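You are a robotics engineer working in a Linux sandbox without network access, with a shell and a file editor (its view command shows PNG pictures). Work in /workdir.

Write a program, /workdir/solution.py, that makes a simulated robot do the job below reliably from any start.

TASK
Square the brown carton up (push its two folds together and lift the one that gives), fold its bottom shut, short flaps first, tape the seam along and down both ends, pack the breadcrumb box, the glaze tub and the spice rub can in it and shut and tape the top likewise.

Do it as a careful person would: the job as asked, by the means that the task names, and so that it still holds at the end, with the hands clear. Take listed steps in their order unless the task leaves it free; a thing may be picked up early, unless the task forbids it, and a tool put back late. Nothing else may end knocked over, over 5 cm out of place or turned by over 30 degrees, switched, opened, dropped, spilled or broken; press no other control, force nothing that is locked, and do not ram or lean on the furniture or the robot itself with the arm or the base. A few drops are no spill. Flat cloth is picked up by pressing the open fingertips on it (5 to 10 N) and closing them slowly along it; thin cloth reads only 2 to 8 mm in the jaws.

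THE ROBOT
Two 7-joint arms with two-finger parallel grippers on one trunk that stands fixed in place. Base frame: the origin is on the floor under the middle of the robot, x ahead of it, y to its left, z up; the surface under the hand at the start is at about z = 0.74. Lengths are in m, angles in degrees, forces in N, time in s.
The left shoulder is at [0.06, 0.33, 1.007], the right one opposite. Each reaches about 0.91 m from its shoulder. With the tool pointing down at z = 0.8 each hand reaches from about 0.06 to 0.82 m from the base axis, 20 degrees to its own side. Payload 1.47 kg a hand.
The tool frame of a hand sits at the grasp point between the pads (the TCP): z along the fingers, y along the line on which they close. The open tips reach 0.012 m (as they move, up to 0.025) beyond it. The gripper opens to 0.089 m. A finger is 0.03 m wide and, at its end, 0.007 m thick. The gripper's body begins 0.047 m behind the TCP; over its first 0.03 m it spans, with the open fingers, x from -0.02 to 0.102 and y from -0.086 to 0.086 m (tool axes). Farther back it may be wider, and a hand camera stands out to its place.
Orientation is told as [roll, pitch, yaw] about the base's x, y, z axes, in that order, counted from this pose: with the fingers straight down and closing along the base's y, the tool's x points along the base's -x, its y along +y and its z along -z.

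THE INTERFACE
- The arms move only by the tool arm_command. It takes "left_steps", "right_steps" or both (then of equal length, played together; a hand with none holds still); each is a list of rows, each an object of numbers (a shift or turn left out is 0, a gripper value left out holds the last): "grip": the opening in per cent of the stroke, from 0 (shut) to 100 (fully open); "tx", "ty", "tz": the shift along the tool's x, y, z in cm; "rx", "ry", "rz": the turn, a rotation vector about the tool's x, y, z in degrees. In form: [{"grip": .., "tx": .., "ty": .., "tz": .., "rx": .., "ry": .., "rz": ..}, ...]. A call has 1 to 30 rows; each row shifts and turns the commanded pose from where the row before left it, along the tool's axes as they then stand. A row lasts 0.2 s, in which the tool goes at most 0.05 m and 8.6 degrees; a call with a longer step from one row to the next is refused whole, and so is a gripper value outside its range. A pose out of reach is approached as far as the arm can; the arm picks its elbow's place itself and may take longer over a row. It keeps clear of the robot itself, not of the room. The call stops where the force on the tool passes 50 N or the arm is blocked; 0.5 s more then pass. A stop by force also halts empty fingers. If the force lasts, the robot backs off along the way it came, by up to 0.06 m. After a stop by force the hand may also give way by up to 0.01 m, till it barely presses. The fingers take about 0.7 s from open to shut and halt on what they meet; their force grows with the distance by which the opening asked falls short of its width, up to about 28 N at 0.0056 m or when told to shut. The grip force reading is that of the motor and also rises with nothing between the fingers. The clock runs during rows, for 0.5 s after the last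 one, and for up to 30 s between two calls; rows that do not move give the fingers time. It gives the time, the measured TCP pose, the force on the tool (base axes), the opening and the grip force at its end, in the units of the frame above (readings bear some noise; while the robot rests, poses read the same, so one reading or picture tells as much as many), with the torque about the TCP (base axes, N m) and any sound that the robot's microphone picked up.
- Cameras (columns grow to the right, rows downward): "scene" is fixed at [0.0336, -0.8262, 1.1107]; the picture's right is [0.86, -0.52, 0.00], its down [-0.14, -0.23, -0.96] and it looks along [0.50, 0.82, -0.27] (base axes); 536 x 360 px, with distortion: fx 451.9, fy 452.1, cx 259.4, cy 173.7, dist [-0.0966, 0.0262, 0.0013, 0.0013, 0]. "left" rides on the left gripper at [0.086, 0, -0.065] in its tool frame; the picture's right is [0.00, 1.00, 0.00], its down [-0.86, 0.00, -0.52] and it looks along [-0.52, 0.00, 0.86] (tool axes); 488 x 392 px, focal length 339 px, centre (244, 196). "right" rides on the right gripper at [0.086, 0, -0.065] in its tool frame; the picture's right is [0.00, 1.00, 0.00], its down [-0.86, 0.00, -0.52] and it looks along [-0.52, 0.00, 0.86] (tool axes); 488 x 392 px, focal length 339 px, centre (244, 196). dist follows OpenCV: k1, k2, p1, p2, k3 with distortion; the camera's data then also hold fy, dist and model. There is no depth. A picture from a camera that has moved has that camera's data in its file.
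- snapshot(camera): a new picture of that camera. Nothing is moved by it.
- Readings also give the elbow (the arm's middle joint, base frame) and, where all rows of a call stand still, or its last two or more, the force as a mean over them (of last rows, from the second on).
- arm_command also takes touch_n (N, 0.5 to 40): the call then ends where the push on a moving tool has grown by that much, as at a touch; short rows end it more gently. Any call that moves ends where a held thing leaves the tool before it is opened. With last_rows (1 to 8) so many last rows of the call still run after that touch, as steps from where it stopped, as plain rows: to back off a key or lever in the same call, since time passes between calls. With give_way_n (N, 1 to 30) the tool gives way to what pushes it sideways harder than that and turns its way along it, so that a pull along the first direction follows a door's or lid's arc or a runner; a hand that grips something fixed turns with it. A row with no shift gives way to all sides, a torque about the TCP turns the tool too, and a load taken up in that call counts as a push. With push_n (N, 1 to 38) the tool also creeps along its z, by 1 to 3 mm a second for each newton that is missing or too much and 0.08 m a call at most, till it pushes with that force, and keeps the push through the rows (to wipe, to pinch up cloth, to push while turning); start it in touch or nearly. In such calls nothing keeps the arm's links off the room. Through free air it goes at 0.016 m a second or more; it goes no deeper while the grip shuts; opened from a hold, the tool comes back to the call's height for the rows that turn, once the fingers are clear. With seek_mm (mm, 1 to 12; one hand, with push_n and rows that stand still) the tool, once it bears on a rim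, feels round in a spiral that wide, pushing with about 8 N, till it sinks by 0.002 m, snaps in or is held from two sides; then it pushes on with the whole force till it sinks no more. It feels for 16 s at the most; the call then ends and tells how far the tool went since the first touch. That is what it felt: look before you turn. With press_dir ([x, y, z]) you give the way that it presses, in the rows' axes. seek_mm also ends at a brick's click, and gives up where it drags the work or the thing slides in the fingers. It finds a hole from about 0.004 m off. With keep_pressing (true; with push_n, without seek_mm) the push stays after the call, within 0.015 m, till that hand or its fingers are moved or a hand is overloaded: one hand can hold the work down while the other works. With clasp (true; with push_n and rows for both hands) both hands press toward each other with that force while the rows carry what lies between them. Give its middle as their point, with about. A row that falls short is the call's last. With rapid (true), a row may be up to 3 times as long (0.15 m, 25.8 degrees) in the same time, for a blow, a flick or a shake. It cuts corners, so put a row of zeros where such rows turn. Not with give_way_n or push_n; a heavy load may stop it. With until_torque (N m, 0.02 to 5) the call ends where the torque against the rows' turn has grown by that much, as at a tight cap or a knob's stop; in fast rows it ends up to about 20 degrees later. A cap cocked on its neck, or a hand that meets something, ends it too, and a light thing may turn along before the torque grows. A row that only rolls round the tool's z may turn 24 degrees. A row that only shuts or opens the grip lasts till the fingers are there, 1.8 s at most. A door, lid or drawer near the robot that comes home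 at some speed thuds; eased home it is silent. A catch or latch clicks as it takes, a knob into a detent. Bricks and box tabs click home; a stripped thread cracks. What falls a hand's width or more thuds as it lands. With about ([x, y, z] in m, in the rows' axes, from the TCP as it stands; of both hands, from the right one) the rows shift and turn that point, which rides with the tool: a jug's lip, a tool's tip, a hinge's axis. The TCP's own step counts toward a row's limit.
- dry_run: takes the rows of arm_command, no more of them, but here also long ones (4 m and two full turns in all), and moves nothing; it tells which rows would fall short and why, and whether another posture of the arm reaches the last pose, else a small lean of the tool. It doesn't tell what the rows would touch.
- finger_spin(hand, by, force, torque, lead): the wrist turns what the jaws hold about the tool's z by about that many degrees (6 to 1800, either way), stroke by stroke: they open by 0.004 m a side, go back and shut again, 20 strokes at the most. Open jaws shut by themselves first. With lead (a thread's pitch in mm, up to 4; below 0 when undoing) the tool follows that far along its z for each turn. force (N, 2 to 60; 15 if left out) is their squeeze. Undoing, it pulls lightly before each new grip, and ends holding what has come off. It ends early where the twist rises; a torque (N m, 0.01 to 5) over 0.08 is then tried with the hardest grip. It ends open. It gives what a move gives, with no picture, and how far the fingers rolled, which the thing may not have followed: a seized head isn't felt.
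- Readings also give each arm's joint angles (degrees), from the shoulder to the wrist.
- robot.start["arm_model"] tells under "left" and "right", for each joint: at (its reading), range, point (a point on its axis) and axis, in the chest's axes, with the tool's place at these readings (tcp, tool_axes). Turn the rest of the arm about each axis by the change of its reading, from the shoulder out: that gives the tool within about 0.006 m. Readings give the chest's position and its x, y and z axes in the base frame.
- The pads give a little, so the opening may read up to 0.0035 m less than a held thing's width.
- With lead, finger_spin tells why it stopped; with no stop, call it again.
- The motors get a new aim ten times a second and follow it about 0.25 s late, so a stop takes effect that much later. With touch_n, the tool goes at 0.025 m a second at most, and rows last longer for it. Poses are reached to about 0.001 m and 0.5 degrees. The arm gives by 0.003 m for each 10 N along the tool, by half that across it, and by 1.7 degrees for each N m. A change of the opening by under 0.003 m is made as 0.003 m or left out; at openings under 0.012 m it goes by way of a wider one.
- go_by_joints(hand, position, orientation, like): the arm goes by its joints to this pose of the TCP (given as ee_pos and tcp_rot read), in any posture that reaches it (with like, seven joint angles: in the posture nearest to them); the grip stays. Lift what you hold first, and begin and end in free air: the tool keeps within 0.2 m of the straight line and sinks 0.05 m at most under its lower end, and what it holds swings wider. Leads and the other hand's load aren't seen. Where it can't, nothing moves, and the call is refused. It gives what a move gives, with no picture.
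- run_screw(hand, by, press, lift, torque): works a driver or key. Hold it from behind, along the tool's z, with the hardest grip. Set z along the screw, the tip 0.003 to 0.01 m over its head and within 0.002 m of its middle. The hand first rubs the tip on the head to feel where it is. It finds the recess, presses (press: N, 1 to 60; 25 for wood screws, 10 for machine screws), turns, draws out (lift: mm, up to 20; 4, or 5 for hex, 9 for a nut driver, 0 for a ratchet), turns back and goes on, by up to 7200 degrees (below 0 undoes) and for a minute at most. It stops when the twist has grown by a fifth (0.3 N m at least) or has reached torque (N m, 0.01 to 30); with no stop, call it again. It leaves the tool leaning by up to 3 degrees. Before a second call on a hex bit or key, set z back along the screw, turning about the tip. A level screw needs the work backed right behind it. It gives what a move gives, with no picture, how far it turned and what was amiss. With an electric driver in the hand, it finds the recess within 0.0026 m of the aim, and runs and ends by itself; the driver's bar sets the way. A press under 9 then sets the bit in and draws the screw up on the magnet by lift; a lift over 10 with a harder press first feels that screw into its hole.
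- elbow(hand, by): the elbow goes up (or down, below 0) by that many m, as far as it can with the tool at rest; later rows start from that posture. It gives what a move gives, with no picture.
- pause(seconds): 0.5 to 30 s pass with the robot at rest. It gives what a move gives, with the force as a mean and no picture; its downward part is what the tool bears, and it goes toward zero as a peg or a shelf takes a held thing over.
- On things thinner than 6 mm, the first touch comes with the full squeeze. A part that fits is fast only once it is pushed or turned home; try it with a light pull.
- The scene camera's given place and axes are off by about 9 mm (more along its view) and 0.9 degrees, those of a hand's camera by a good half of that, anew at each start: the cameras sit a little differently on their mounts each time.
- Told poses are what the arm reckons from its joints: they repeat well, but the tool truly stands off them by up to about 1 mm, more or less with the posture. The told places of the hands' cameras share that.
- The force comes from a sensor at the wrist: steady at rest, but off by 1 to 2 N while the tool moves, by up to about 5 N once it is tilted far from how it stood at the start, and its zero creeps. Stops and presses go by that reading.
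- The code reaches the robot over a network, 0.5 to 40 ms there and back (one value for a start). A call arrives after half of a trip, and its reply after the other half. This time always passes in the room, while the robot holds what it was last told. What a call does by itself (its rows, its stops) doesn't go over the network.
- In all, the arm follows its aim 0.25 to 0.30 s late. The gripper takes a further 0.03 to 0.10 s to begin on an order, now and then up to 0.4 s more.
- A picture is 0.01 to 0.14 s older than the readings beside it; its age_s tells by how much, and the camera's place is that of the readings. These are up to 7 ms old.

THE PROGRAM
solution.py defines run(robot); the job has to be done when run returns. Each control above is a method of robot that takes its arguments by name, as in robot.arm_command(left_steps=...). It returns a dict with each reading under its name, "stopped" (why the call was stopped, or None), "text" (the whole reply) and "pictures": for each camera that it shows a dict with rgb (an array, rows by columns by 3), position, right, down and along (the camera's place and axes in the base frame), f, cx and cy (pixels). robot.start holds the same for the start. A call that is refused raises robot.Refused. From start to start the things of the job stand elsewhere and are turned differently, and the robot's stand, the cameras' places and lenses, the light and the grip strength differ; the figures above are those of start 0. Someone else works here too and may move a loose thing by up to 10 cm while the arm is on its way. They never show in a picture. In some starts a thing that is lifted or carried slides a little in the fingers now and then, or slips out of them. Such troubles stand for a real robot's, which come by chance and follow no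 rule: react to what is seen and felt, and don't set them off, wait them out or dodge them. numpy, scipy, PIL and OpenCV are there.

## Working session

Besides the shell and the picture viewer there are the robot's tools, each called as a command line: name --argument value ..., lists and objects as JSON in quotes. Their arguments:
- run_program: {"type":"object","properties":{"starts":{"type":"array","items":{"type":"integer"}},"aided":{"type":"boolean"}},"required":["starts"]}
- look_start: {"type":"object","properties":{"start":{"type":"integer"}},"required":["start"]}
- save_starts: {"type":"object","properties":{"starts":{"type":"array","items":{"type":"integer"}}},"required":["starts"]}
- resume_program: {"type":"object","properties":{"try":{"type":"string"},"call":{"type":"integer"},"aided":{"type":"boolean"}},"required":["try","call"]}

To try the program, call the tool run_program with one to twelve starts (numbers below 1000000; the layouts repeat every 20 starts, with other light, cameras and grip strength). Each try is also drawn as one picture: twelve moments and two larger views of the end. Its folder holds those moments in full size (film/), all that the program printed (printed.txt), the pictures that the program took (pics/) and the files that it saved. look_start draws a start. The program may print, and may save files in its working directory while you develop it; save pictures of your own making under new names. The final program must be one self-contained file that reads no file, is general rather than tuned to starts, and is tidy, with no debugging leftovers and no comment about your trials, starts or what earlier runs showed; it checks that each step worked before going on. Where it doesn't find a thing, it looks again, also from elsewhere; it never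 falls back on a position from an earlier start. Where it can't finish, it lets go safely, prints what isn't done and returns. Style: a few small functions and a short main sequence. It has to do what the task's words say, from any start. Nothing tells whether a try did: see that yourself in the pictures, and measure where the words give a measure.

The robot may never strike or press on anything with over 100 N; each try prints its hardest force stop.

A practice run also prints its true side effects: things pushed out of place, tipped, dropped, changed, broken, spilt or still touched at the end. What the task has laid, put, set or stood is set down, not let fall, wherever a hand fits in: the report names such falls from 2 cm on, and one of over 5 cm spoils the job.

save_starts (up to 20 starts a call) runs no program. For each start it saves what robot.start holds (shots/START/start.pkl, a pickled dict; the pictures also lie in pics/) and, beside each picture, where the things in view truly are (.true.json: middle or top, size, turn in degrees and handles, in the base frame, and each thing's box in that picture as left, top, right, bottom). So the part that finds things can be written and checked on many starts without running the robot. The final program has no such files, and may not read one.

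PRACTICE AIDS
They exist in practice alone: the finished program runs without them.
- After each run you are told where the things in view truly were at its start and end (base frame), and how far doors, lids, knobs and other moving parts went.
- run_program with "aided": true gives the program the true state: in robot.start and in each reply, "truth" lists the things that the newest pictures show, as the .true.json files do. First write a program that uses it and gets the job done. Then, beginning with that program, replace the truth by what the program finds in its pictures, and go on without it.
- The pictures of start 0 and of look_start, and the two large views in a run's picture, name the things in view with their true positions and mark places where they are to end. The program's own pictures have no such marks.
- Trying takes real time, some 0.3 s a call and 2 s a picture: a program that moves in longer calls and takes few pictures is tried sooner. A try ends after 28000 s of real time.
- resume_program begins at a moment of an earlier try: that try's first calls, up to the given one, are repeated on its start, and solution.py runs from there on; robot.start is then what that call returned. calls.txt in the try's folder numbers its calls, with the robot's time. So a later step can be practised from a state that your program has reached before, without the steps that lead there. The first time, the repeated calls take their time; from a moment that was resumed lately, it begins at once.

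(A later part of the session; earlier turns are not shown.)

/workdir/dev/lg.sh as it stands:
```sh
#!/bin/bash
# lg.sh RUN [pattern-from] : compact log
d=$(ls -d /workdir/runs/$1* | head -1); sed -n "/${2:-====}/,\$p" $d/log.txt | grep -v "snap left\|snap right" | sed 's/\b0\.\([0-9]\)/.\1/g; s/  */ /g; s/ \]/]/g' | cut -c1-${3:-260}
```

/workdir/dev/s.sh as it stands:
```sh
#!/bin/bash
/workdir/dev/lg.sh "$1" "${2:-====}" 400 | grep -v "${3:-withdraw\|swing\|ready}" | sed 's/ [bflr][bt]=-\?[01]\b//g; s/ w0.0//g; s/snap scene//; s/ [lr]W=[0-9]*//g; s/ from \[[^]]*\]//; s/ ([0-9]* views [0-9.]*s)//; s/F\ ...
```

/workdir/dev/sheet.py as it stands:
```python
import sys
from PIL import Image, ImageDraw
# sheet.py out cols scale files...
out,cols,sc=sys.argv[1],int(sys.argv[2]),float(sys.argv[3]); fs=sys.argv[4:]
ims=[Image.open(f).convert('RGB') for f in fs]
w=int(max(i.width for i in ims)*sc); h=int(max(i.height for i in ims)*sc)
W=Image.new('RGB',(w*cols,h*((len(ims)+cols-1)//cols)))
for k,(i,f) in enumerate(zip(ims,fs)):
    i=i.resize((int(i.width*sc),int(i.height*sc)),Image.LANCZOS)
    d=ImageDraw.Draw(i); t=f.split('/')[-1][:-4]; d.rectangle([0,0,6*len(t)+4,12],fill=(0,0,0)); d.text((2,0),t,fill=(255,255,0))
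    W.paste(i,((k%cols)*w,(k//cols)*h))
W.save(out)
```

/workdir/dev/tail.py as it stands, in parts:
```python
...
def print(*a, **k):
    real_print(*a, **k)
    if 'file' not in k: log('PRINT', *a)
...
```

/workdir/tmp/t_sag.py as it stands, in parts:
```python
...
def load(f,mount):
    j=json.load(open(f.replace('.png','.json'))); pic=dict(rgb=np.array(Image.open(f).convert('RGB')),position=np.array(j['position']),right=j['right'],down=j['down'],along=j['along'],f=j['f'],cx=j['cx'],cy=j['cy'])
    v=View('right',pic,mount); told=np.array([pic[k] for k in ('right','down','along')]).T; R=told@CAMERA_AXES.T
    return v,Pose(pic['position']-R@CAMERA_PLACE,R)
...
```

```bash
cd /workdir && dev/s.sh 062_start37 "==== 6" | grep -v "^[0-9]* snap" | sed -n 1,200p | awk '/!!!!/{c++} c<1' | cut -c1-190 | tail -62
```

```text
141 231.3 tape>hold_seam>press>shift l1 |L [.407 -.125 .945] F[1.3 .6 9.2] w72.8 |R [.438 -.33 1.177] 
142 232.2 tape>hold_seam>press>shift l1 |L [.406 -.125 .943] F[1.3 .1 9.6] w73.1 |R [.438 -.33 1.177] 
143 232.9 tape>hold_seam>press>shift l1 |L [.407 -.125 .941] F[1.6 .4 10.2] w73.1 |R [.438 -.33 1.177] 
144 234.2 tape>hold_seam>press>shift l1 |L [.407 -.125 .939] F[1.4 1. 12.8] w72.8 |R [.438 -.329 1.177] 
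145 234.9 tape>hold_seam>press>shift l1 |L [.407 -.125 .939] F[1.6 1.2 13.] w72.8 |R [.438 -.33 1.177] 
146 235.6 tape>hold_seam>press>shift l1 |L [.407 -.125 .939] F[1.5 1.3 14.1] w73.1 |R [.438 -.33 1.177] 
147 236.4 tape>hold_seam>press>shift l1 |L [.407 -.126 .939] F[1.3 1.6 15.3] w73.6 |R [.438 -.33 1.177] 
148 237.1 tape>hold_seam>press>shift l1 |L [.407 -.126 .938] F[.8 1.7 16.4] w73.9 |R [.438 -.329 1.177] 
 SEAM#26 .208 [ .49 -.112 -171.737] TRUE mid=[ .491 -.113 .866] yaw=-172.0 tilt=90 bb=90 bt=2 bW=92 fb=90 lb=90 rb=90
 FIT#27 tape>bring_gun>take_gun>still_there tape gun[0/1] .97 [ .623 -.382 5.162] TRUE [.623, -.383, .769] yaw=5.0 tilt=0
153 248.1 tape>bring_gun>take_gun r7 touch_n=5 |L [.408 -.126 .938] F[.9 1.2 15.9] w73.9 |R [.591 -.402 .77] w44.8
 FIT#28 tape>bring_gun>take_gun>still_there tape gun[0/1] .90 [ .628 -.38 5.271] TRUE [.623, -.383, .769] yaw=5.0 tilt=0
155 250.0 tape>bring_gun>take_gun>take>shift r1 |L [.408 -.126 .938] F[1.1 1.1 15.8] w73.6 |R [.59 -.402 .77] F[-1.1 -.5 3.2] w22.1 GRIP27.6
157 257.4 tape>bring_gun r30 |L [.408 -.126 .938] F[.7 1.4 15.7] w73.9 |R [.651 -.146 1.155] F[-.2 -1. -3.1] w22.1
158 258.3 tape>bring_gun r2 |L [.408 -.126 .938] F[1.1 .9 15.4] w73.9 |R [.672 -.085 1.153] F[.1 -1. -3.] w22.1
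 SAG .0 TRUE tilt 90
160 260.3 tape>run_gun r7 |L [.408 -.126 .938] F[.6 1.3 15.8] w73.6 |R [.671 -.085 1.041] F[-.3 -.7 -2.6] w22.1 ROLLER -135 -51 e95
161 261.0 tape>run_gun>press>shift r1 |L [.408 -.126 .938] F[.8 1.3 15.6] w73.9 |R [.667 -.086 1.041] F[-.1 -.8 -3.2] w22.1 ROLLER -130 -51 e95
162 261.8 tape>run_gun>press>shift r1 |L [.408 -.126 .938] F[.7 1.3 15.8] w73.9 |R [.663 -.087 1.041] F[-.1 -.9 -3.2] w22.1 ROLLER -126 -51 e95
163 262.5 tape>run_gun>press>shift r1 |L [.408 -.126 .938] F[.8 1.3 15.8] w73.9 |R [.658 -.088 1.041] F[-.2 -1. -3.3] w22.1 ROLLER -122 -51 e95
164 263.2 tape>run_gun>press>shift r1 |L [.407 -.126 .938] F[-.1 1.4 15.8] w73.9 |R [.655 -.088 1.041] F[2.4 -.7 -3.] w22.1 ROLLER -121 -52 e94
165 264.0 tape>run_gun>press>shift r1 |L [.406 -.126 .938] F[-1. 1.4 15.6] w73.9 |R [.651 -.089 1.042] F[4.2 -.2 -2.7] w22.1 ROLLER -119 -51 e93 heard: rip
166 264.7 tape>run_gun>press>shift r1 |L [.406 -.126 .938] F[-1.5 1.5 15.8] w73.9 |R [.65 -.089 1.042] F[5.1 -.3 -2.7] w22.1 ROLLER -119 -51 e93
167 265.4 tape>run_gun>press>shift r1 |L [.406 -.126 .938] F[-1.8 1.7 15.8] w74.5 |R [.649 -.09 1.042] F[5.3 0. -2.8] w22.1 ROLLER -117 -52 e93
168 266.2 tape>run_gun>press>shift r1 |L [.406 -.126 .938] F[-1.4 1.4 15.7] w74.5 |R [.648 -.09 1.042] F[5.4 -.2 -2.5] w22.4 ROLLER -117 -52 e93
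169 266.9 tape>run_gun>press>shift r1 |L [.406 -.126 .938] F[-1.9 1.6 15.9] w74.5 |R [.647 -.09 1.041] F[5.8 0. -2.8] w22.4 ROLLER -116 -53 e93
170 270.7 tape>run_gun r16 |L [.407 -.126 .938] F[.9 .8 15.4] w73.9 |R [.64 -.09 1.114] F[-.1 -.7 -3.3] w22.1 ROLLER -103 22 e95 heard: rip
171 271.4 tape>run_gun>press>shift r1 |L [.407 -.126 .938] F[1. .8 15.5] w73.9 |R [.64 -.09 1.112] F[-.2 -.8 -2.9] w22.1 ROLLER -103 20 e95
172 272.1 tape>run_gun>press>shift r1 |L [.407 -.126 .938] F[.9 1. 15.3] w73.9 |R [.64 -.09 1.108] F[-.5 -.8 -3.1] w22.1 ROLLER -103 16 e95
173 272.9 tape>run_gun>press>shift r1 |L [.407 -.126 .938] F[.8 .7 15.4] w73.9 |R [.639 -.091 1.106] F[-.3 -.9 -3.1] w22.1 ROLLER -102 14 e95
174 273.6 tape>run_gun>press>shift r1 |L [.407 -.126 .938] F[.8 .9 15.5] w73.9 |R [.64 -.09 1.103] F[-.4 -.9 -3.3] w22.1 ROLLER -103 11 e95
175 274.4 tape>run_gun>press>shift r1 |L [.407 -.126 .938] F[.9 .9 15.5] w73.6 |R [.64 -.09 1.103] F[.3 -.9 2.6] w22.1 ROLLER -103 10 e95 heard: rip
176 275.1 tape>run_gun>press>shift r1 |L [.407 -.126 .938] F[1. .7 15.4] w73.6 |R [.64 -.09 1.102] F[.7 -1. 4.1] w22.1 ROLLER -103 10 e95
177 279.2 tape>run_gun r18 |L [.407 -.126 .938] F[1.2 .9 15.3] w73.6 |R [.553 -.103 1.106] F[1.1 -.6 8.7] w22.1 ROLLER -31 10 e90 heard: rip, rip
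178 280.7 tape>run_gun>steady_carton l9 |L [.405 -.11 .988] w70.3 |R [.553 -.103 1.106] F[-.4 -1.2 -.7] w22.1 ROLLER -30 11 e90 STOP stopped in row 3 (left hand): the held thing left the too
179 282.8 tape>run_gun>steady_carton l7 |L [.381 .055 1.017] w70.3 |R [.553 -.102 1.106] F[-.2 -1. -.3] w22.1 ROLLER -30 10 e90
181 289.9 tape>run_gun>steady_carton l9 |L [.5 -.046 .948] w53.5 |R [.553 -.102 1.106] w22.1 ROLLER -30 10 e90
182 290.6 tape>run_gun>steady_carton>press>shift l1 |L [.5 -.046 .945] F[-.1 -.2 1.1] w53.5 |R [.553 -.102 1.106] w22.1 ROLLER -30 10 e90
183 291.4 tape>run_gun>steady_carton>press>shift l1 |L [.501 -.046 .945] F[-1.7 .8 5.7] w53.5 |R [.553 -.102 1.106] w22.1 ROLLER -30 10 e90
184 292.1 tape>run_gun>steady_carton>press>shift l1 |L [.501 -.047 .945] F[-2.7 1.4 10.5] w54.3 |R [.553 -.102 1.106] F[-.2 -1.1 -.1] w22.1 ROLLER -30 10 e90
185 292.9 tape>run_gun>steady_carton>press>shift l1 |L [.501 -.047 .945] F[-2.2 .5 12.] w54.3 |R [.553 -.102 1.106] F[-.1 -1.1 -.1] w22.1 ROLLER -30 10 e90
186 293.6 tape>run_gun>steady_carton>press>shift l1 |L [.501 -.047 .945] F[-2.7 .7 13.7] w54.3 |R [.553 -.102 1.106] F[-.4 -1.1 -.2] w22.1 ROLLER -30 10 e90
187 294.4 tape>run_gun>press>shift r1 |L [.501 -.047 .945] F[-2.7 .6 13.6] w54.3 |R [.552 -.102 1.106] F[.3 -.9 3.2] w22.1 ROLLER -30 10 e90
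188 295.1 tape>run_gun>press>shift r1 |L [.501 -.047 .945] F[-2.6 .5 13.3] w54.3 |R [.552 -.102 1.106] F[.5 -1.1 5.6] w22.1 ROLLER -30 10 e90
189 301.6 tape>run_gun r30 |L [.501 -.047 .944] F[-2.3 .1 13.5] w54.3 |R [.41 -.122 1.103] F[1.3 -.3 14.3] w22.1 ROLLER 38 9 e66 heard: rip, rip, rip, rip
190 308.2 tape>run_gun r30 |L [.501 -.048 .945] F[-2.8 .2 13.4] w54.3 |R [.267 -.144 1.07] F[0. -.8 -3.1] w22.1 ROLLER 125 2 e45 heard: rip, rip, rip
191 309.9 tape>run_gun r6 |L [.501 -.048 .945] F[-2.7 .5 13.6] w54.3 |R [.257 -.145 1.05] F[-.1 -.9 -3.1] w22.1 ROLLER 134 -18 e45
192 310.7 tape>run_gun>press>shift r1 |L [.501 -.048 .945] F[-2.9 .5 13.7] w54.3 |R [.261 -.145 1.05] F[-.5 -1. -3.2] w22.1 ROLLER 130 -18 e45
193 311.6 tape>run_gun>press>shift r1 |L [.501 -.048 .945] F[-2.9 .5 13.7] w54.3 |R [.266 -.143 1.05] F[-.2 -1. -3.] w22.1 ROLLER 125 -18 e45
194 312.3 tape>run_gun>press>shift r1 |L [.501 -.048 .945] F[-3.1 .6 14.] w54.3 |R [.27 -.143 1.051] F[-.3 -.9 -3.1] w22.1 ROLLER 121 -17 e45
195 313.0 tape>run_gun>press>shift r1 |L [.502 -.048 .945] F[-2.3 .2 13.6] w54.3 |R [.274 -.142 1.05] F[-3.2 -1.1 -2.3] w22.1 ROLLER 119 -19 e46
196 314.6 tape>run_gun>press>shift r1 |L [.503 -.047 .945] F[-.2 .2 2.8] w53.2 |R [.277 -.142 1.05] F[-.7 -1. -3.3] w22.1 ROLLER 115 -19 e46 STOP stopped in row 1 (left hand): the held thing
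197 315.4 tape>run_gun>press>shift r1 |L [.503 -.048 .945] F[-.1 .6 3.7] w53.2 |R [.278 -.142 1.051] F[-1.5 -.8 -3.3] w22.1 ROLLER 113 -17 e45
198 316.1 tape>run_gun>press>shift r1 |L [.503 -.047 .945] F[1.4 .3 2.7] w53.2 |R [.282 -.142 1.051] F[-3.1 -2.2 -2.6] w22.1 ROLLER 109 -17 e45
199 316.8 tape>run_gun>press>shift r1 |L [.503 -.047 .945] F[1.4 .7 3.] w53.5 |R [.285 -.141 1.051] F[-3.4 -2.1 -2.3] w22.1 ROLLER 106 -18 e46
200 317.6 tape>run_gun>press>shift r1 |L [.503 -.047 .945] F[1.3 .6 2.9] w53.5 |R [.289 -.141 1.051] F[-2.9 -1.9 -3.2] w22.1 ROLLER 103 -18 e46
201 318.3 tape>run_gun>press>shift r1 |L [.503 -.047 .945] F[1. .4 3.] w53.5 |R [.293 -.14 1.051] F[-2.4 -1.8 -3.4] w22.1 ROLLER 98 -17 e45
202 319.0 tape>run_gun>press>shift r1 |L [.503 -.047 .945] F[1.1 .5 3.] w53.5 |R [.297 -.139 1.051] F[-3.1 -2.1 -3.2] w22.1 ROLLER 94 -17 e45
203 320.4 tape>run_gun>shift r4 |L [.502 -.048 .945] F[.4 .8 3.6] w53.2 |R [.263 -.145 1.052] F[0. -.9 -3.2] w22.1 ROLLER 127 -16 e45
204 326.3 tape>run_gun>lay_gun_down r27 |L [.502 -.047 .945] F[-.2 .5 3.8] w53.2 |R [.421 -.402 .896] F[0. -1. -2.9] w22.1 ROLLER -41 -121 e26 heard: snap
205 336.4 tape>run_gun>lay_gun_down r12 touch_n=12 |L [.502 -.047 .945] F[-.2 .1 1.9] w53.2 |R [.59 -.4 .77] F[-.3 -.3 -2.3] w22.1 ROLLER -234 -148 e-0 STOP stopped in row 12 (right hand): t
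206 337.4 tape>run_gun>lay_gun_down>release>shift r1 |L [.502 -.047 .945] F[-.5 .2 1.] w53.2 |R [.59 -.4 .77] w44.8 ROLLER -233 -149 e-0
```

View /workdir/runs/062_start37/film.png

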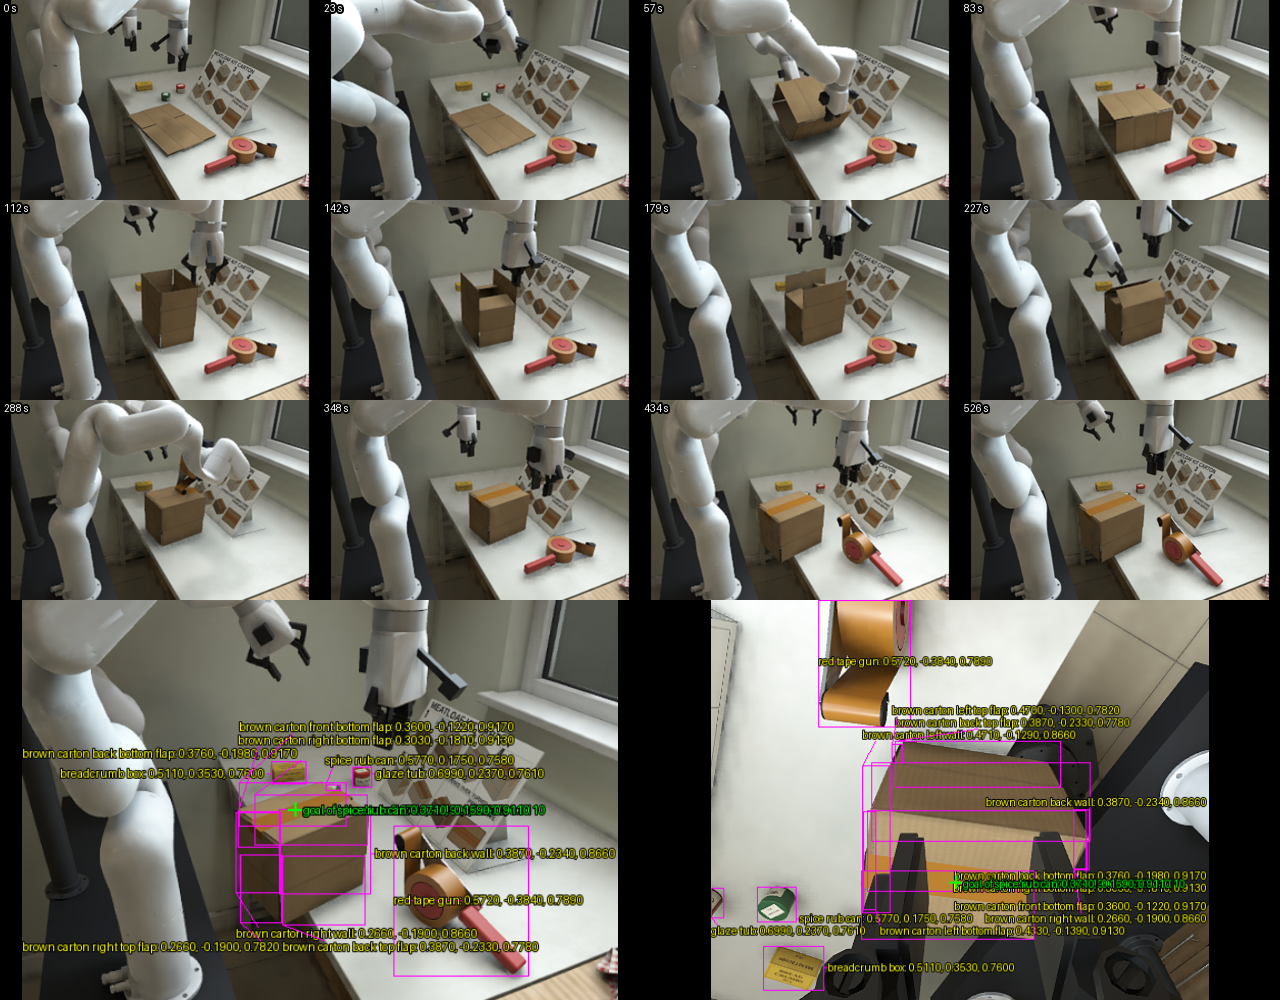

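```bash
cd /workdir && dev/s.sh 062_start37 "==== 6" "press>shift" | grep -v "^[0-9]* snap" | awk '/!!!!/{c++} c==1 || (c==2 && n++<12)' | cut -c1-230 | sed 's/tape>//' | head -70
```

```text
!!!! Trouble('the right hand felt nothing to press on') 
PRINT Trying to tape the bottom: the right hand felt nothing to press on.
207 338.7 let_go l3 r3 |L [.499 -.028 .967] w53.2 |R [.589 -.4 .8] w44.8
208 341.8 let_go>withdraw l9 r9 |L [.499 .029 1.08] w53.2 |R [.502 -.4 1.079] w44.8
==== 6 tape the bottom (after call 208)
209 348.1 hold_seam>ready>swing>go_by_joints hand=left |L [.42 .03 1.08] w53.2 q[-2 -3 41 101 2 81 -133] |R [.502 -.4 1.079] w44.8
210 350.3 hold_seam>ready l4 |L [.407 -.122 1.019] w71.1 |R [.502 -.4 1.079] w44.8
 FIT#29 hold_seam>still_there carton[0/1] .71 [ .515 -.107 -166.905] TRUE mid=[ .514 -.107 .866] yaw=-167.0 tilt=90 bb=90 bW=92 fb=90 lb=90 rb=90
212 351.9 hold_seam>find>views_from>withdraw l5 |L [.42 .029 1.081] w71.1 |R [.502 -.4 1.079] w44.8
213 357.6 hold_seam>find>views_from>swing>go_by_joints hand=left |L [.439 .021 1.177] w71.1 q[-5 -8 49 93 -14 81 107] |R [.502 -.4 1.079] w44.8
215 361.0 hold_seam>find>views_from>swing>go_by_joints hand=right |L [.439 .021 1.177] w71.1 |R [.439 -.243 1.177] w44.8 q[-18 -35 25 118 6 73 67]
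 FIT#30 hold_seam>find>identify carton[0/1] .89 [ .512 -.108 -167.724] TRUE mid=[ .514 -.107 .866] yaw=-167.0 tilt=90 bb=90 bW=92 fb=90 lb=90 rb=90
 FIT#31 hold_seam>find>identify carton[0/1] .89 [ .512 -.107 -167.324] TRUE mid=[ .514 -.107 .866] yaw=-167.0 tilt=90 bb=90 bW=92 fb=90 lb=90 rb=90
217 362.8 hold_seam>ready>withdraw r4 |L [.439 .021 1.177] w71.1 |R [.438 -.331 1.177] w44.8
218 368.4 hold_seam>ready>swing>go_by_joints hand=left |L [.43 .031 1.08] w71.1 q[-6 -1 44 99 0 81 -129] |R [.439 -.331 1.177] w44.8
219 369.8 hold_seam>ready l4 |L [.429 -.126 1.019] w71.1 |R [.438 -.331 1.177] w44.8
 FIT#32 hold_seam>still_there carton[0/1] .64 [ .516 -.108 -168.015] TRUE mid=[ .514 -.107 .866] yaw=-167.0 tilt=90 bb=90 bW=92 fb=90 lb=90 rb=90
221 371.1 hold_seam l1 touch_n=5 |L [.429 -.126 1.007] w71.1 |R [.438 -.331 1.177] w44.8
 FIT#33 hold_seam>still_there carton[0/1] .68 [ .517 -.109 -168.409] TRUE mid=[ .514 -.107 .866] yaw=-167.0 tilt=90 bb=90 bW=92 fb=90 lb=90 rb=90
223 373.2 hold_seam l7 |L [.429 -.126 .944] w71.1 |R [.438 -.331 1.177] w44.8
 SEAM#34 .036 [ .508 -.092 -161.924] TRUE mid=[ .514 -.11 .866] yaw=-167.0 tilt=90 bb=90 bt=3 bW=92 fb=90 ft=-2 lb=90 rb=90
232 382.2 bring_gun>take_gun>ready>swing>go_by_joints hand=right |L [.43 -.129 .94] F[-1. 1.4 15.6] w72.5 |R [.5 -.403 1.08] w44.8 q[5 -7 -14 106 -2 81 -14]
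233 383.9 bring_gun>take_gun>ready r5 |L [.43 -.129 .94] F[0. .5 14.8] w72.5 |R [.589 -.402 .89] w44.8
 FIT#35 bring_gun>take_gun>still_there tape gun[0/1] .97 [ .623 -.379 6.203] TRUE [.622, -.379, .769] yaw=6.0 tilt=0
235 389.3 bring_gun>take_gun r7 touch_n=5 |L [.43 -.129 .94] F[-.3 .9 15.1] w72.5 |R [.588 -.401 .769] w44.8
 FIT#36 bring_gun>take_gun>still_there tape gun[0/1] .91 [ .626 -.377 5.864] TRUE [.622, -.379, .769] yaw=6.0 tilt=0
237 390.5 bring_gun>take_gun>take>shift r1 |L [.43 -.129 .94] F[-.3 .9 15.2] w72.5 |R [.588 -.4 .769] F[.1 -.4 1.6] w22.1 GRIP27.9
239 397.0 bring_gun r30 |L [.43 -.129 .94] F[-.4 .7 15.2] w72.5 |R [.68 -.067 1.152] F[0. -1.3 -4.1] w22.1
240 397.9 bring_gun r1 |L [.43 -.129 .94] F[-.5 .1 15.1] w72.5 |R [.684 -.035 1.152] F[-.5 -.8 -2.9] w22.1
 SAG .0 TRUE tilt 90
242 399.9 run_gun r7 |L [.43 -.129 .94] F[-.7 .7 15.3] w72.5 |R [.684 -.035 1.04] F[-.3 -1. -2.7] w22.1 ROLLER -136 -52 e95
251 409.6 run_gun r16 |L [.43 -.129 .94] F[-1. .7 15.1] w72.8 |R [.658 -.044 1.113] F[-.1 -1.2 -3.] w22.1 ROLLER -108 21 e95
252 411.1 run_gun>shift r4 |L [.43 -.129 .94] F[-.9 .6 15.2] w72.8 |R [.692 -.032 1.113] F[-.1 -1.1 -3.] w22.1 ROLLER -144 21 e95
253 412.0 run_gun>lay_gun_down r21 |L [.43 -.129 .94] F[-1. .9 15.2] w72.8 |R [.69 -.033 1.138] F[-.2 -1.1 -2.6] w22.1 DEVIATES from[2 66 5 30 84 103 89] emuNone real[3 71 6 19 85 104 96] ROLLER 
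!!!! Trouble('the right hand fell short of its aim') 
PRINT Trying to tape the bottom: the right hand fell short of its aim.
254 420.8 let_go r9 touch_n=4 |L [.43 -.129 .941] F[-.6 1.1 2.5] w70.8 |R [.689 -.033 .94] F[-.3 -1.1 -2.9] w22.1 STOP stopped in row 5 (right hand): the force on the tool changed by as much as was as
255 421.7 let_go>release>shift r1 |L [.429 -.129 .942] F[-.7 .6 2.5] w70.8 |R [.691 -.034 .942] F[1.7 -.7 1.8] w33.9
256 423.0 let_go l3 |L [.417 -.131 .967] w70.3 |R [.69 -.034 .941] F[-.4 -1.2 -1.5] w34.4
257 426.5 let_go>withdraw l14 r14 |L [.42 .03 1.078] w70.3 |R [.5 -.33 1.082] w33.6
==== 6 tape the bottom (after call 257)
258 432.3 put_gun_back>find>views_from>swing>go_by_joints hand=left |L [.568 -.086 1.196] w70.3 q[10 32 57 56 -40 83 116] |R [.501 -.33 1.081] w33.6
260 434.0 put_gun_back>find>views_from>withdraw l5 |L [.5 .031 1.197] w70.3 |R [.501 -.33 1.081] w33.6
261 435.5 put_gun_back>find>views_from>swing>go_by_joints hand=right |L [.499 .03 1.197] w70.3 |R [.575 -.362 1.159] w33.6 q[-4 -8 11 103 -28 67 76]
 FIT#37 put_gun_back>find>identify tape gun[0/1] .04 [ .637 -.411 21.634] TRUE [.572, -.384, .789] yaw=108.0 tilt=90
 FIT#38 put_gun_back>find>identify tape gun[0/1] .37 [ .565 -.417 -53.967] TRUE [.572, -.384, .789] yaw=108.0 tilt=90
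```

```bash
cd /workdir && echo 21; grep "FIT#\|leant\|take>\|slipped\|heard\|put_in l" runs/062_start21/log.txt | awk '/pack/ && !s {s=1} s' | grep -v "carton\[" | sed 's/ |R .*w0.0//; s/ from \[[^]]*\]//; s/ ([0-9]* views [0-9.]*s)//; s/  */ /g' | cut -c1-210 | sed -n 7,34p; grep leant runs/062_start21/log.txt | cut -c1-420
```

```text
21
338 560.1 pack>put_in left=6 |L [0.416 -0.135 0.988] F[-0.7 0.4 0.3] w40.4
 FIT#53 pack>put_in>still_there glaze tub[0/1] 0.97 [ 0.631 0.36 -7.5 ] TRUE [0.627, 0.359, 0.761] yaw=16.0 tilt=0
352 589.5 pack>put_in left=4 touch_n=5 |L [0.633 0.358 0.791] F[0. 0.2 0.4] w75.7
 FIT#54 pack>put_in>still_there glaze tub[0/1] 0.94 [ 0.632 0.359 -7.5 ] TRUE [0.627, 0.359, 0.761] yaw=16.0 tilt=0
354 591.2 pack>put_in>take>shift left=1 |L [0.633 0.358 0.791] F[-0.2 0.5 0.5] w54.0 GRIP27.7
355 592.9 pack>put_in left=27 |L [0.633 0.358 0.936] F[-0.2 0.1 0.5] w0.0 STOP stopped in row 5 (left hand): the held thing left the tool; the commanded pose is now the measured one
PRINT Broke off: a thing slipped out of the left hand.
 FIT#57 pack>find>identify glaze tub[0/1] 0.93 [ 0.628 0.352 -7.5 ] TRUE [0.626, 0.354, 0.761] yaw=17.0 tilt=0
 FIT#58 pack>put_in>still_there glaze tub[0/1] 0.97 [ 0.627 0.358 -7.5 ] TRUE [0.626, 0.354, 0.761] yaw=17.0 tilt=0
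376 632.7 pack>put_in left=4 touch_n=5 |L [0.627 0.36 0.791] F[-0.9 0.2 0.2] w76.0
 FIT#59 pack>put_in>still_there glaze tub[0/1] 0.95 [ 0.627 0.356 -7.5 ] TRUE [0.626, 0.354, 0.761] yaw=17.0 tilt=0
378 634.3 pack>put_in>take>shift left=1 |L [0.627 0.359 0.791] F[-1.1 0.2 0.2] w54.0 GRIP27.7
379 636.1 pack>put_in left=27 |L [0.627 0.36 0.975] F[-0.9 0.1 0.3] w0.0 STOP stopped in row 6 (left hand): the held thing left the tool; the commanded pose is now the measured one heard: thud
PRINT Broke off: a thing slipped out of the left hand.
 FIT#64 pack>find>identify glaze tub[0/1] 0.93 [ 0.651 0.349 -7.5 ] TRUE [0.65, 0.35, 0.761] yaw=16.0 tilt=0
 FIT#65 pack>put_in>still_there glaze tub[0/1] 0.96 [ 0.654 0.352 -7.5 ] TRUE [0.65, 0.35, 0.761] yaw=16.0 tilt=0
400 679.0 pack>put_in left=4 touch_n=5 |L [0.655 0.353 0.79 ] F[-0.6 0.4 0.1] w76.0
 FIT#66 pack>put_in>still_there glaze tub[0/1] 0.94 [ 0.654 0.353 -7.5 ] TRUE [0.65, 0.35, 0.761] yaw=16.0 tilt=0
402 680.7 pack>put_in>take>shift left=1 |L [0.655 0.353 0.79 ] F[-0.5 0.4 0.1] w53.6 GRIP28.0
403 686.8 pack>put_in left=27 |L [0.423 -0.2 0.991] F[-1.1 0.2 -0.9] w53.6
404 695.4 pack>put_in left=26 touch_n=3.5 |L [0.422 -0.202 0.797] F[-0.4 0.3 0.4] w53.6 STOP stopped in row 26 (left hand): the force on the tool changed by as much as was asked; the commanded pose now lies on 
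407 699.3 pack>put_in left=6 |L [0.423 -0.199 0.99 ] F[-0.6 0.4 0.1] w40.0
 FIT#71 pack>put_in>still_there spice rub can[0/1] 0.97 [ 0.367 0.245 -7.5 ] TRUE [0.363, 0.246, 0.758] yaw=9.0 tilt=0
421 725.8 pack>put_in left=5 touch_n=5 |L [0.368 0.242 0.787] F[0.3 0.5 0.4] w75.1
 FIT#72 pack>put_in>still_there spice rub can[0/1] 0.96 [ 0.368 0.243 -7.5 ] TRUE [0.363, 0.246, 0.758] yaw=9.0 tilt=0
423 727.6 pack>put_in>take>shift left=1 |L [0.368 0.242 0.787] F[0.1 0.4 0.3] w51.6 GRIP27.8
424 732.1 pack>put_in left=20 |L [0.419 -0.076 0.988] F[0.1 0.3 -0.3] w51.6
425 740.6 pack>put_in left=26 touch_n=3.5 |L [0.419 -0.076 0.795] F[0.4 0.5 0.4] w51.6 STOP stopped in row 26 (left hand): the force on the tool changed by as much as was asked; the commanded pose now lies on t
277 438.5 lay_over>tumble left=17 right=17 clasp=True push_n=5 |L [0.483 -0.029 0.851] F[-3.4 4.4 3.1] w48.8 |R [0.481 -0.24  0.851] F[-0.8 -4.9 -0.7] w48.8 the left wrist leant on something, up to 10 N
```

```bash
cd /workdir && for s in 31 33; do echo $s; dev/s.sh 062_start$s "==== 13" "withdraw\|go_by\|^[0-9]* snap" | awk '/==== 15/{exit} {print}' | grep "FIT\|touch\|!!!" | cut -c1-210 | sed 's/ |R \[[^]]*\]//' | head -34; done
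```

```text
31
 FIT#49 pack>put_in>still_there spice rub can[0/1] .97 [ .639 .265 -7.5] TRUE [.636, .268, .758] yaw=76.0 tilt=0
333 597.9 pack>put_in l5 touch_n=5 |L [.638 .262 .855] w75.2 STOP stopped in row 2 (left hand): the force on the tool changed by as much as was asked; the commanded pose now lies
 FIT#50 pack>put_in>find>identify spice rub can[0/1] .93 [ .635 .266 -7.5] TRUE [.636, .268, .758] yaw=76.0 tilt=0
 FIT#51 pack>put_in>still_there spice rub can[0/1] .97 [ .639 .265 -7.5] TRUE [.636, .268, .758] yaw=76.0 tilt=0
344 619.9 pack>put_in l5 touch_n=5 |L [.639 .263 .831] w75.2 STOP stopped in row 3 (left hand): the force on the tool changed by as much as was asked; the commanded pose now lies
 FIT#52 pack>put_in>find>identify spice rub can[0/1] .93 [ .637 .266 -7.5] TRUE [.636, .268, .758] yaw=76.0 tilt=0
 FIT#53 pack>put_in>still_there spice rub can[0/1] .97 [ .639 .266 -7.5] TRUE [.636, .268, .758] yaw=76.0 tilt=0
355 640.8 pack>put_in l5 touch_n=5 |L [.64 .263 .828] F[.4 .3 -1.2] w75.2 STOP stopped in row 4 (left hand): the force on the tool changed by as much as was asked; the commanded po
 FIT#54 pack>put_in>find>identify spice rub can[0/1] .93 [ .635 .266 -7.5] TRUE [.636, .268, .758] yaw=76.0 tilt=0
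 FIT#55 pack>put_in>still_there spice rub can[0/1] .97 [ .64 .266 -7.5] TRUE [.636, .268, .758] yaw=76.0 tilt=0
366 664.4 pack>put_in l5 touch_n=5 |L [.64 .263 .795] w75.2 STOP stopped in row 5 (left hand): the force on the tool changed by as much as was asked; the commanded pose now lies 
 FIT#56 pack>put_in>find>identify spice rub can[0/1] .93 [ .636 .267 -7.5] TRUE [.636, .268, .758] yaw=76.0 tilt=0
 FIT#57 pack>find>identify carton[0/2] .91 [ .406 -.118 -88.938] TRUE mid=[ .406 -.116 .792] yaw=-90.0 tilt=90 bt=-22 bW=92 ft=-21 lb=90 rb=90
 FIT#59 pack>find>identify spice rub can[0/1] .93 [ .636 .266 -7.5] TRUE [.636, .268, .758] yaw=76.0 tilt=0
!!!! Trouble('the spice rub can is not in the carton') 
 FIT#60 pack>put_in>still_there spice rub can[0/1] .97 [ .639 .266 -7.5] TRUE [.636, .268, .758] yaw=76.0 tilt=0
392 712.3 pack>put_in l5 touch_n=5 |L [.641 .263 .789] w75.2 
 FIT#61 pack>put_in>still_there spice rub can[0/1] .94 [ .642 .263 -7.5] TRUE [.636, .268, .758] yaw=76.0 tilt=0
396 727.1 pack>put_in l26 touch_n=3.5 |L [.405 -.056 .796] w51.2 STOP stopped in row 26 (left hand): the force on the tool changed by as much as was asked; the commanded pose now l
 FIT#62 pack>find>identify carton[0/2] .90 [ .405 -.118 -88.704] TRUE mid=[ .405 -.116 .792] yaw=-89.0 tilt=90 bt=-22 bW=92 ft=-21 lb=90 rb=90
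 FIT#64 raise_long_flaps>still_there carton[0/1] .80 [ .404 -.117 -88.387] TRUE mid=[ .405 -.116 .792] yaw=-89.0 tilt=90 bb=90 bt=-22 bW=92 fb=90 ft=-21 lb=90
415 759.9 raise_long_flaps l4 r4 touch_n=5 |L [.273 -.121 .895] 
 FIT#65 raise_long_flaps>still_there carton[0/1] .86 [ .403 -.116 -88.165] TRUE mid=[ .405 -.116 .792] yaw=-89.0 tilt=90 bb=90 bt=-22 bW=92 fb=90 ft=-21 lb=90
33
 FIT#57 pack>put_in>still_there spice rub can[0/1] .97 [.485 .219 0.] TRUE [.486, .219, .758] yaw=28.0 tilt=0
323 594.9 pack>put_in l5 touch_n=5 |L [.488 .22 .787] w75.3 
 FIT#58 pack>put_in>still_there spice rub can[0/1] .46 [.411 .22 0.] TRUE [.524, .156, .758] yaw=17.0 tilt=0
 FIT#59 pack>put_in>find>identify spice rub can[0/1] -.02 [.488 .228 0.] TRUE [.524, .156, .758] yaw=17.0 tilt=0
 FIT#60 pack>put_in>find>identify spice rub can[0/1] .92 [ .523 .157 -7.5] TRUE [.524, .156, .758] yaw=17.0 tilt=0
 FIT#61 pack>put_in>still_there spice rub can[0/1] .97 [ .523 .157 -7.5] TRUE [.524, .156, .758] yaw=17.0 tilt=0
334 611.4 pack>put_in l5 touch_n=5 |L [.527 .157 .787] w75.3 
 FIT#62 pack>put_in>still_there spice rub can[0/1] .97 [ .524 .156 -7.5] TRUE [.524, .156, .758] yaw=17.0 tilt=0
338 626.1 pack>put_in l26 touch_n=3.5 |L [.472 -.097 .805] F[.6 1.2 1.6] w49.7 STOP stopped in row 25 (left hand): the force on the tool changed by as much as was asked; the command
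 FIT#63 pack>find>identify carton[0/2] .79 [ .464 -.159 -95.33] TRUE mid=[ .47 -.16 .792] yaw=-95.0 tilt=90 bt=-22 bW=92 ft=-21 rb=90
 FIT#64 pack>find>identify carton[0/1] .79 [ .465 -.159 -95.36] TRUE mid=[ .47 -.16 .792] yaw=-95.0 tilt=90 bt=-22 bW=92 ft=-21 rb=90
 FIT#65 pack>find>identify carton[0/1] .79 [ .465 -.159 -95.36] TRUE mid=[ .47 -.16 .792] yaw=-95.0 tilt=90 bt=-22 bW=92 ft=-21 rb=90
 FIT#67 raise_long_flaps>still_there carton[0/1] .79 [ .467 -.16 -93.893] TRUE mid=[ .47 -.16 .792] yaw=-95.0 tilt=90 bb=90 bt=-22 bW=92 fb=90 ft=-21 lb=90 rb=90
357 659.3 raise_long_flaps l4 r4 touch_n=5 |L [.332 -.146 .926] STOP stopped in row 3 (right hand): the force on the tool changed by as much as was asked; the commanded pose now l
 FIT#68 raise_long_flaps>find>identify carton[0/1] .82 [ .465 -.159 -95.874] TRUE mid=[ .47 -.16 .792] yaw=-95.0 tilt=90 bt=-22 bW=92 ft=-21 rb=90
 FIT#69 raise_long_flaps>find>identify carton[0/1] .82 [ .464 -.158 -95.989] TRUE mid=[ .47 -.16 .792] yaw=-95.0 tilt=90 bt=-22 bW=92 ft=-21 rb=90
 FIT#70 raise_long_flaps>still_there carton[0/1] .79 [ .466 -.159 -93.359] TRUE mid=[ .47 -.16 .792] yaw=-95.0 tilt=90 bb=90 bt=-22 bW=92 fb=90 ft=-21 lb=90 rb=90
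370 690.6 raise_long_flaps l4 r4 touch_n=5 |L [.333 -.145 .894] 
 FIT#71 raise_long_flaps>still_there carton[0/1] .89 [ .469 -.163 -94.541] TRUE mid=[ .47 -.16 .792] yaw=-95.0 tilt=90 bb=90 bt=-22 bW=92 fb=90 ft=-21 lb=90 rb=90
```

```bash
cd /workdir && grep "^33[1-3] \|^39[12] " runs/062_start31/log.txt | sed 's/|R [^|]*w0.0//' | cut -c1-330; grep -B3 "^333 " runs/062_start31/log.txt | head -1 | cut -c1-200; grep "^3[23][0-9] .*go_by\|^3[89][0-9] .*go_by" runs/062_start31/log.txt | grep -o "^[0-9]* .*q\[[^]]*\]" | cut -c1-160;  ls runs/062_start33/inside*; python3 dev/sheet.py tmp/a.png 2 0.62 runs/062_start31/fit49.jpg runs/062_start33/inside66.jpg runs/062_start33/fit63.jpg runs/062_start33/fit68.jpg; python3 - <<'EOF'
import pickle,glob
for s in (21,):
  last=None
  for f in sorted(glob.glob(f'/workdir/runs/062_start{s}/fit*.pkl')):
    T=pickle.load(open(f,'rb'))[-2].get('carton leaflet')
    if T and (T['centre'],T['yaw'])!=last: last=(T['centre'],T['yaw']); print(f[-9:],last,T.get('size'))
EOF
```

```text
331 596.2 pack>put_in>ready left=6 |L [0.638 0.262 0.872] F[0.9 0.2 -0.2] w75.2 
332 snap left
333 597.9 pack>put_in left=5 touch_n=5 |L [0.638 0.262 0.855] F[1.1 0.5 -0.5] w75.2  STOP stopped in row 2 (left hand): the force on the tool changed by as much as was asked; the commanded pose now lies on the row's line, as far along as the tool got
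391 snap left
392 712.3 pack>put_in left=5 touch_n=5 |L [0.641 0.263 0.789] F[0.2 0.1 0.5] w75.2 
331 596.2 pack>put_in>ready left=6 |L [0.638 0.262 0.872] F[0.9 0.2 -0.2] w75.2 |R [0.419 -0.329 1.177] F[-0.3 0. -0.6] w0.0
321 578.4 pack>find>views_from>swing>go_by_joints hand=left |L [0.355 0.014 1.177] F[0.7 0.2 -0.8] w40.0 q[27 -16 26 102 -14 84 116]
324 582.4 pack>find>views_from>swing>go_by_joints hand=right |L [0.42 0.029 1.178] F[0.4 0.2 -0.6] w40.0 |R [0.355 -0.251 1.177] F[-0.1 0.6 -0.4] w0.0 q[24 -45 
327 588.5 pack>seen_inside>views_from>swing>go_by_joints hand=left |L [0.397 -0.041 1.117] F[1.3 0.3 -0.6] w40.0 q[99 -29 -50 123 -2 44 -32]
330 594.4 pack>put_in>ready>swing>go_by_joints hand=left |L [0.5  0.262 1.081] F[0.8 0.2 -0.6] w40.0 q[-24 -7 30 105  4 82 -40]
335 605.1 pack>put_in>find>views_from>swing>go_by_joints hand=left |L [0.588 0.178 1.155] F[0.2 0. -0.7] w75.2 q[40 10 -9 83 -39 87 94]
338 609.9 pack>put_in>find>views_from>swing>go_by_joints hand=right |L [0.5  0.178 1.154] F[0.7 0.2 -0.4] w75.2 |R [0.579 -0.11  1.205] F[-0.1 0.3 -0.6] w0.0 q[
380 689.5 pack>seen_inside>views_from>swing>go_by_joints hand=left |L [0.399 -0.039 1.116] F[1.7 -0.2 -0.2] w75.2 q[100 -29 -50 123 -2 45 -32]
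383 695.2 pack>find>views_from>swing>go_by_joints hand=left |L [0.588 0.178 1.154] F[0.5 -0.3 -0.9] w75.2 q[44 11 -12 83 -38 87 94]
386 699.2 pack>find>views_from>swing>go_by_joints hand=right |L [0.5  0.179 1.154] F[1.1 0.1 -0.4] w75.2 |R [0.579 -0.108 1.204] F[0.5 0.6 -0.6] w0.0 q[-9 -3 29
389 705.0 pack>put_in>ready>swing>go_by_joints hand=left |L [0.5  0.263 1.08 ] F[1.1 0. -0.4] w75.2 q[-22 -7 28 106  4 81 -39]
runs/062_start33/inside50.jpg
runs/062_start33/inside56.jpg
runs/062_start33/inside66.jpg
fit03.pkl ([0.724, -0.025, 0.873], -75.0) [0.42, 0.193, 0.265]
fit47.pkl ([0.729, -0.02, 0.873], -77.0) [0.42, 0.193, 0.265]
```

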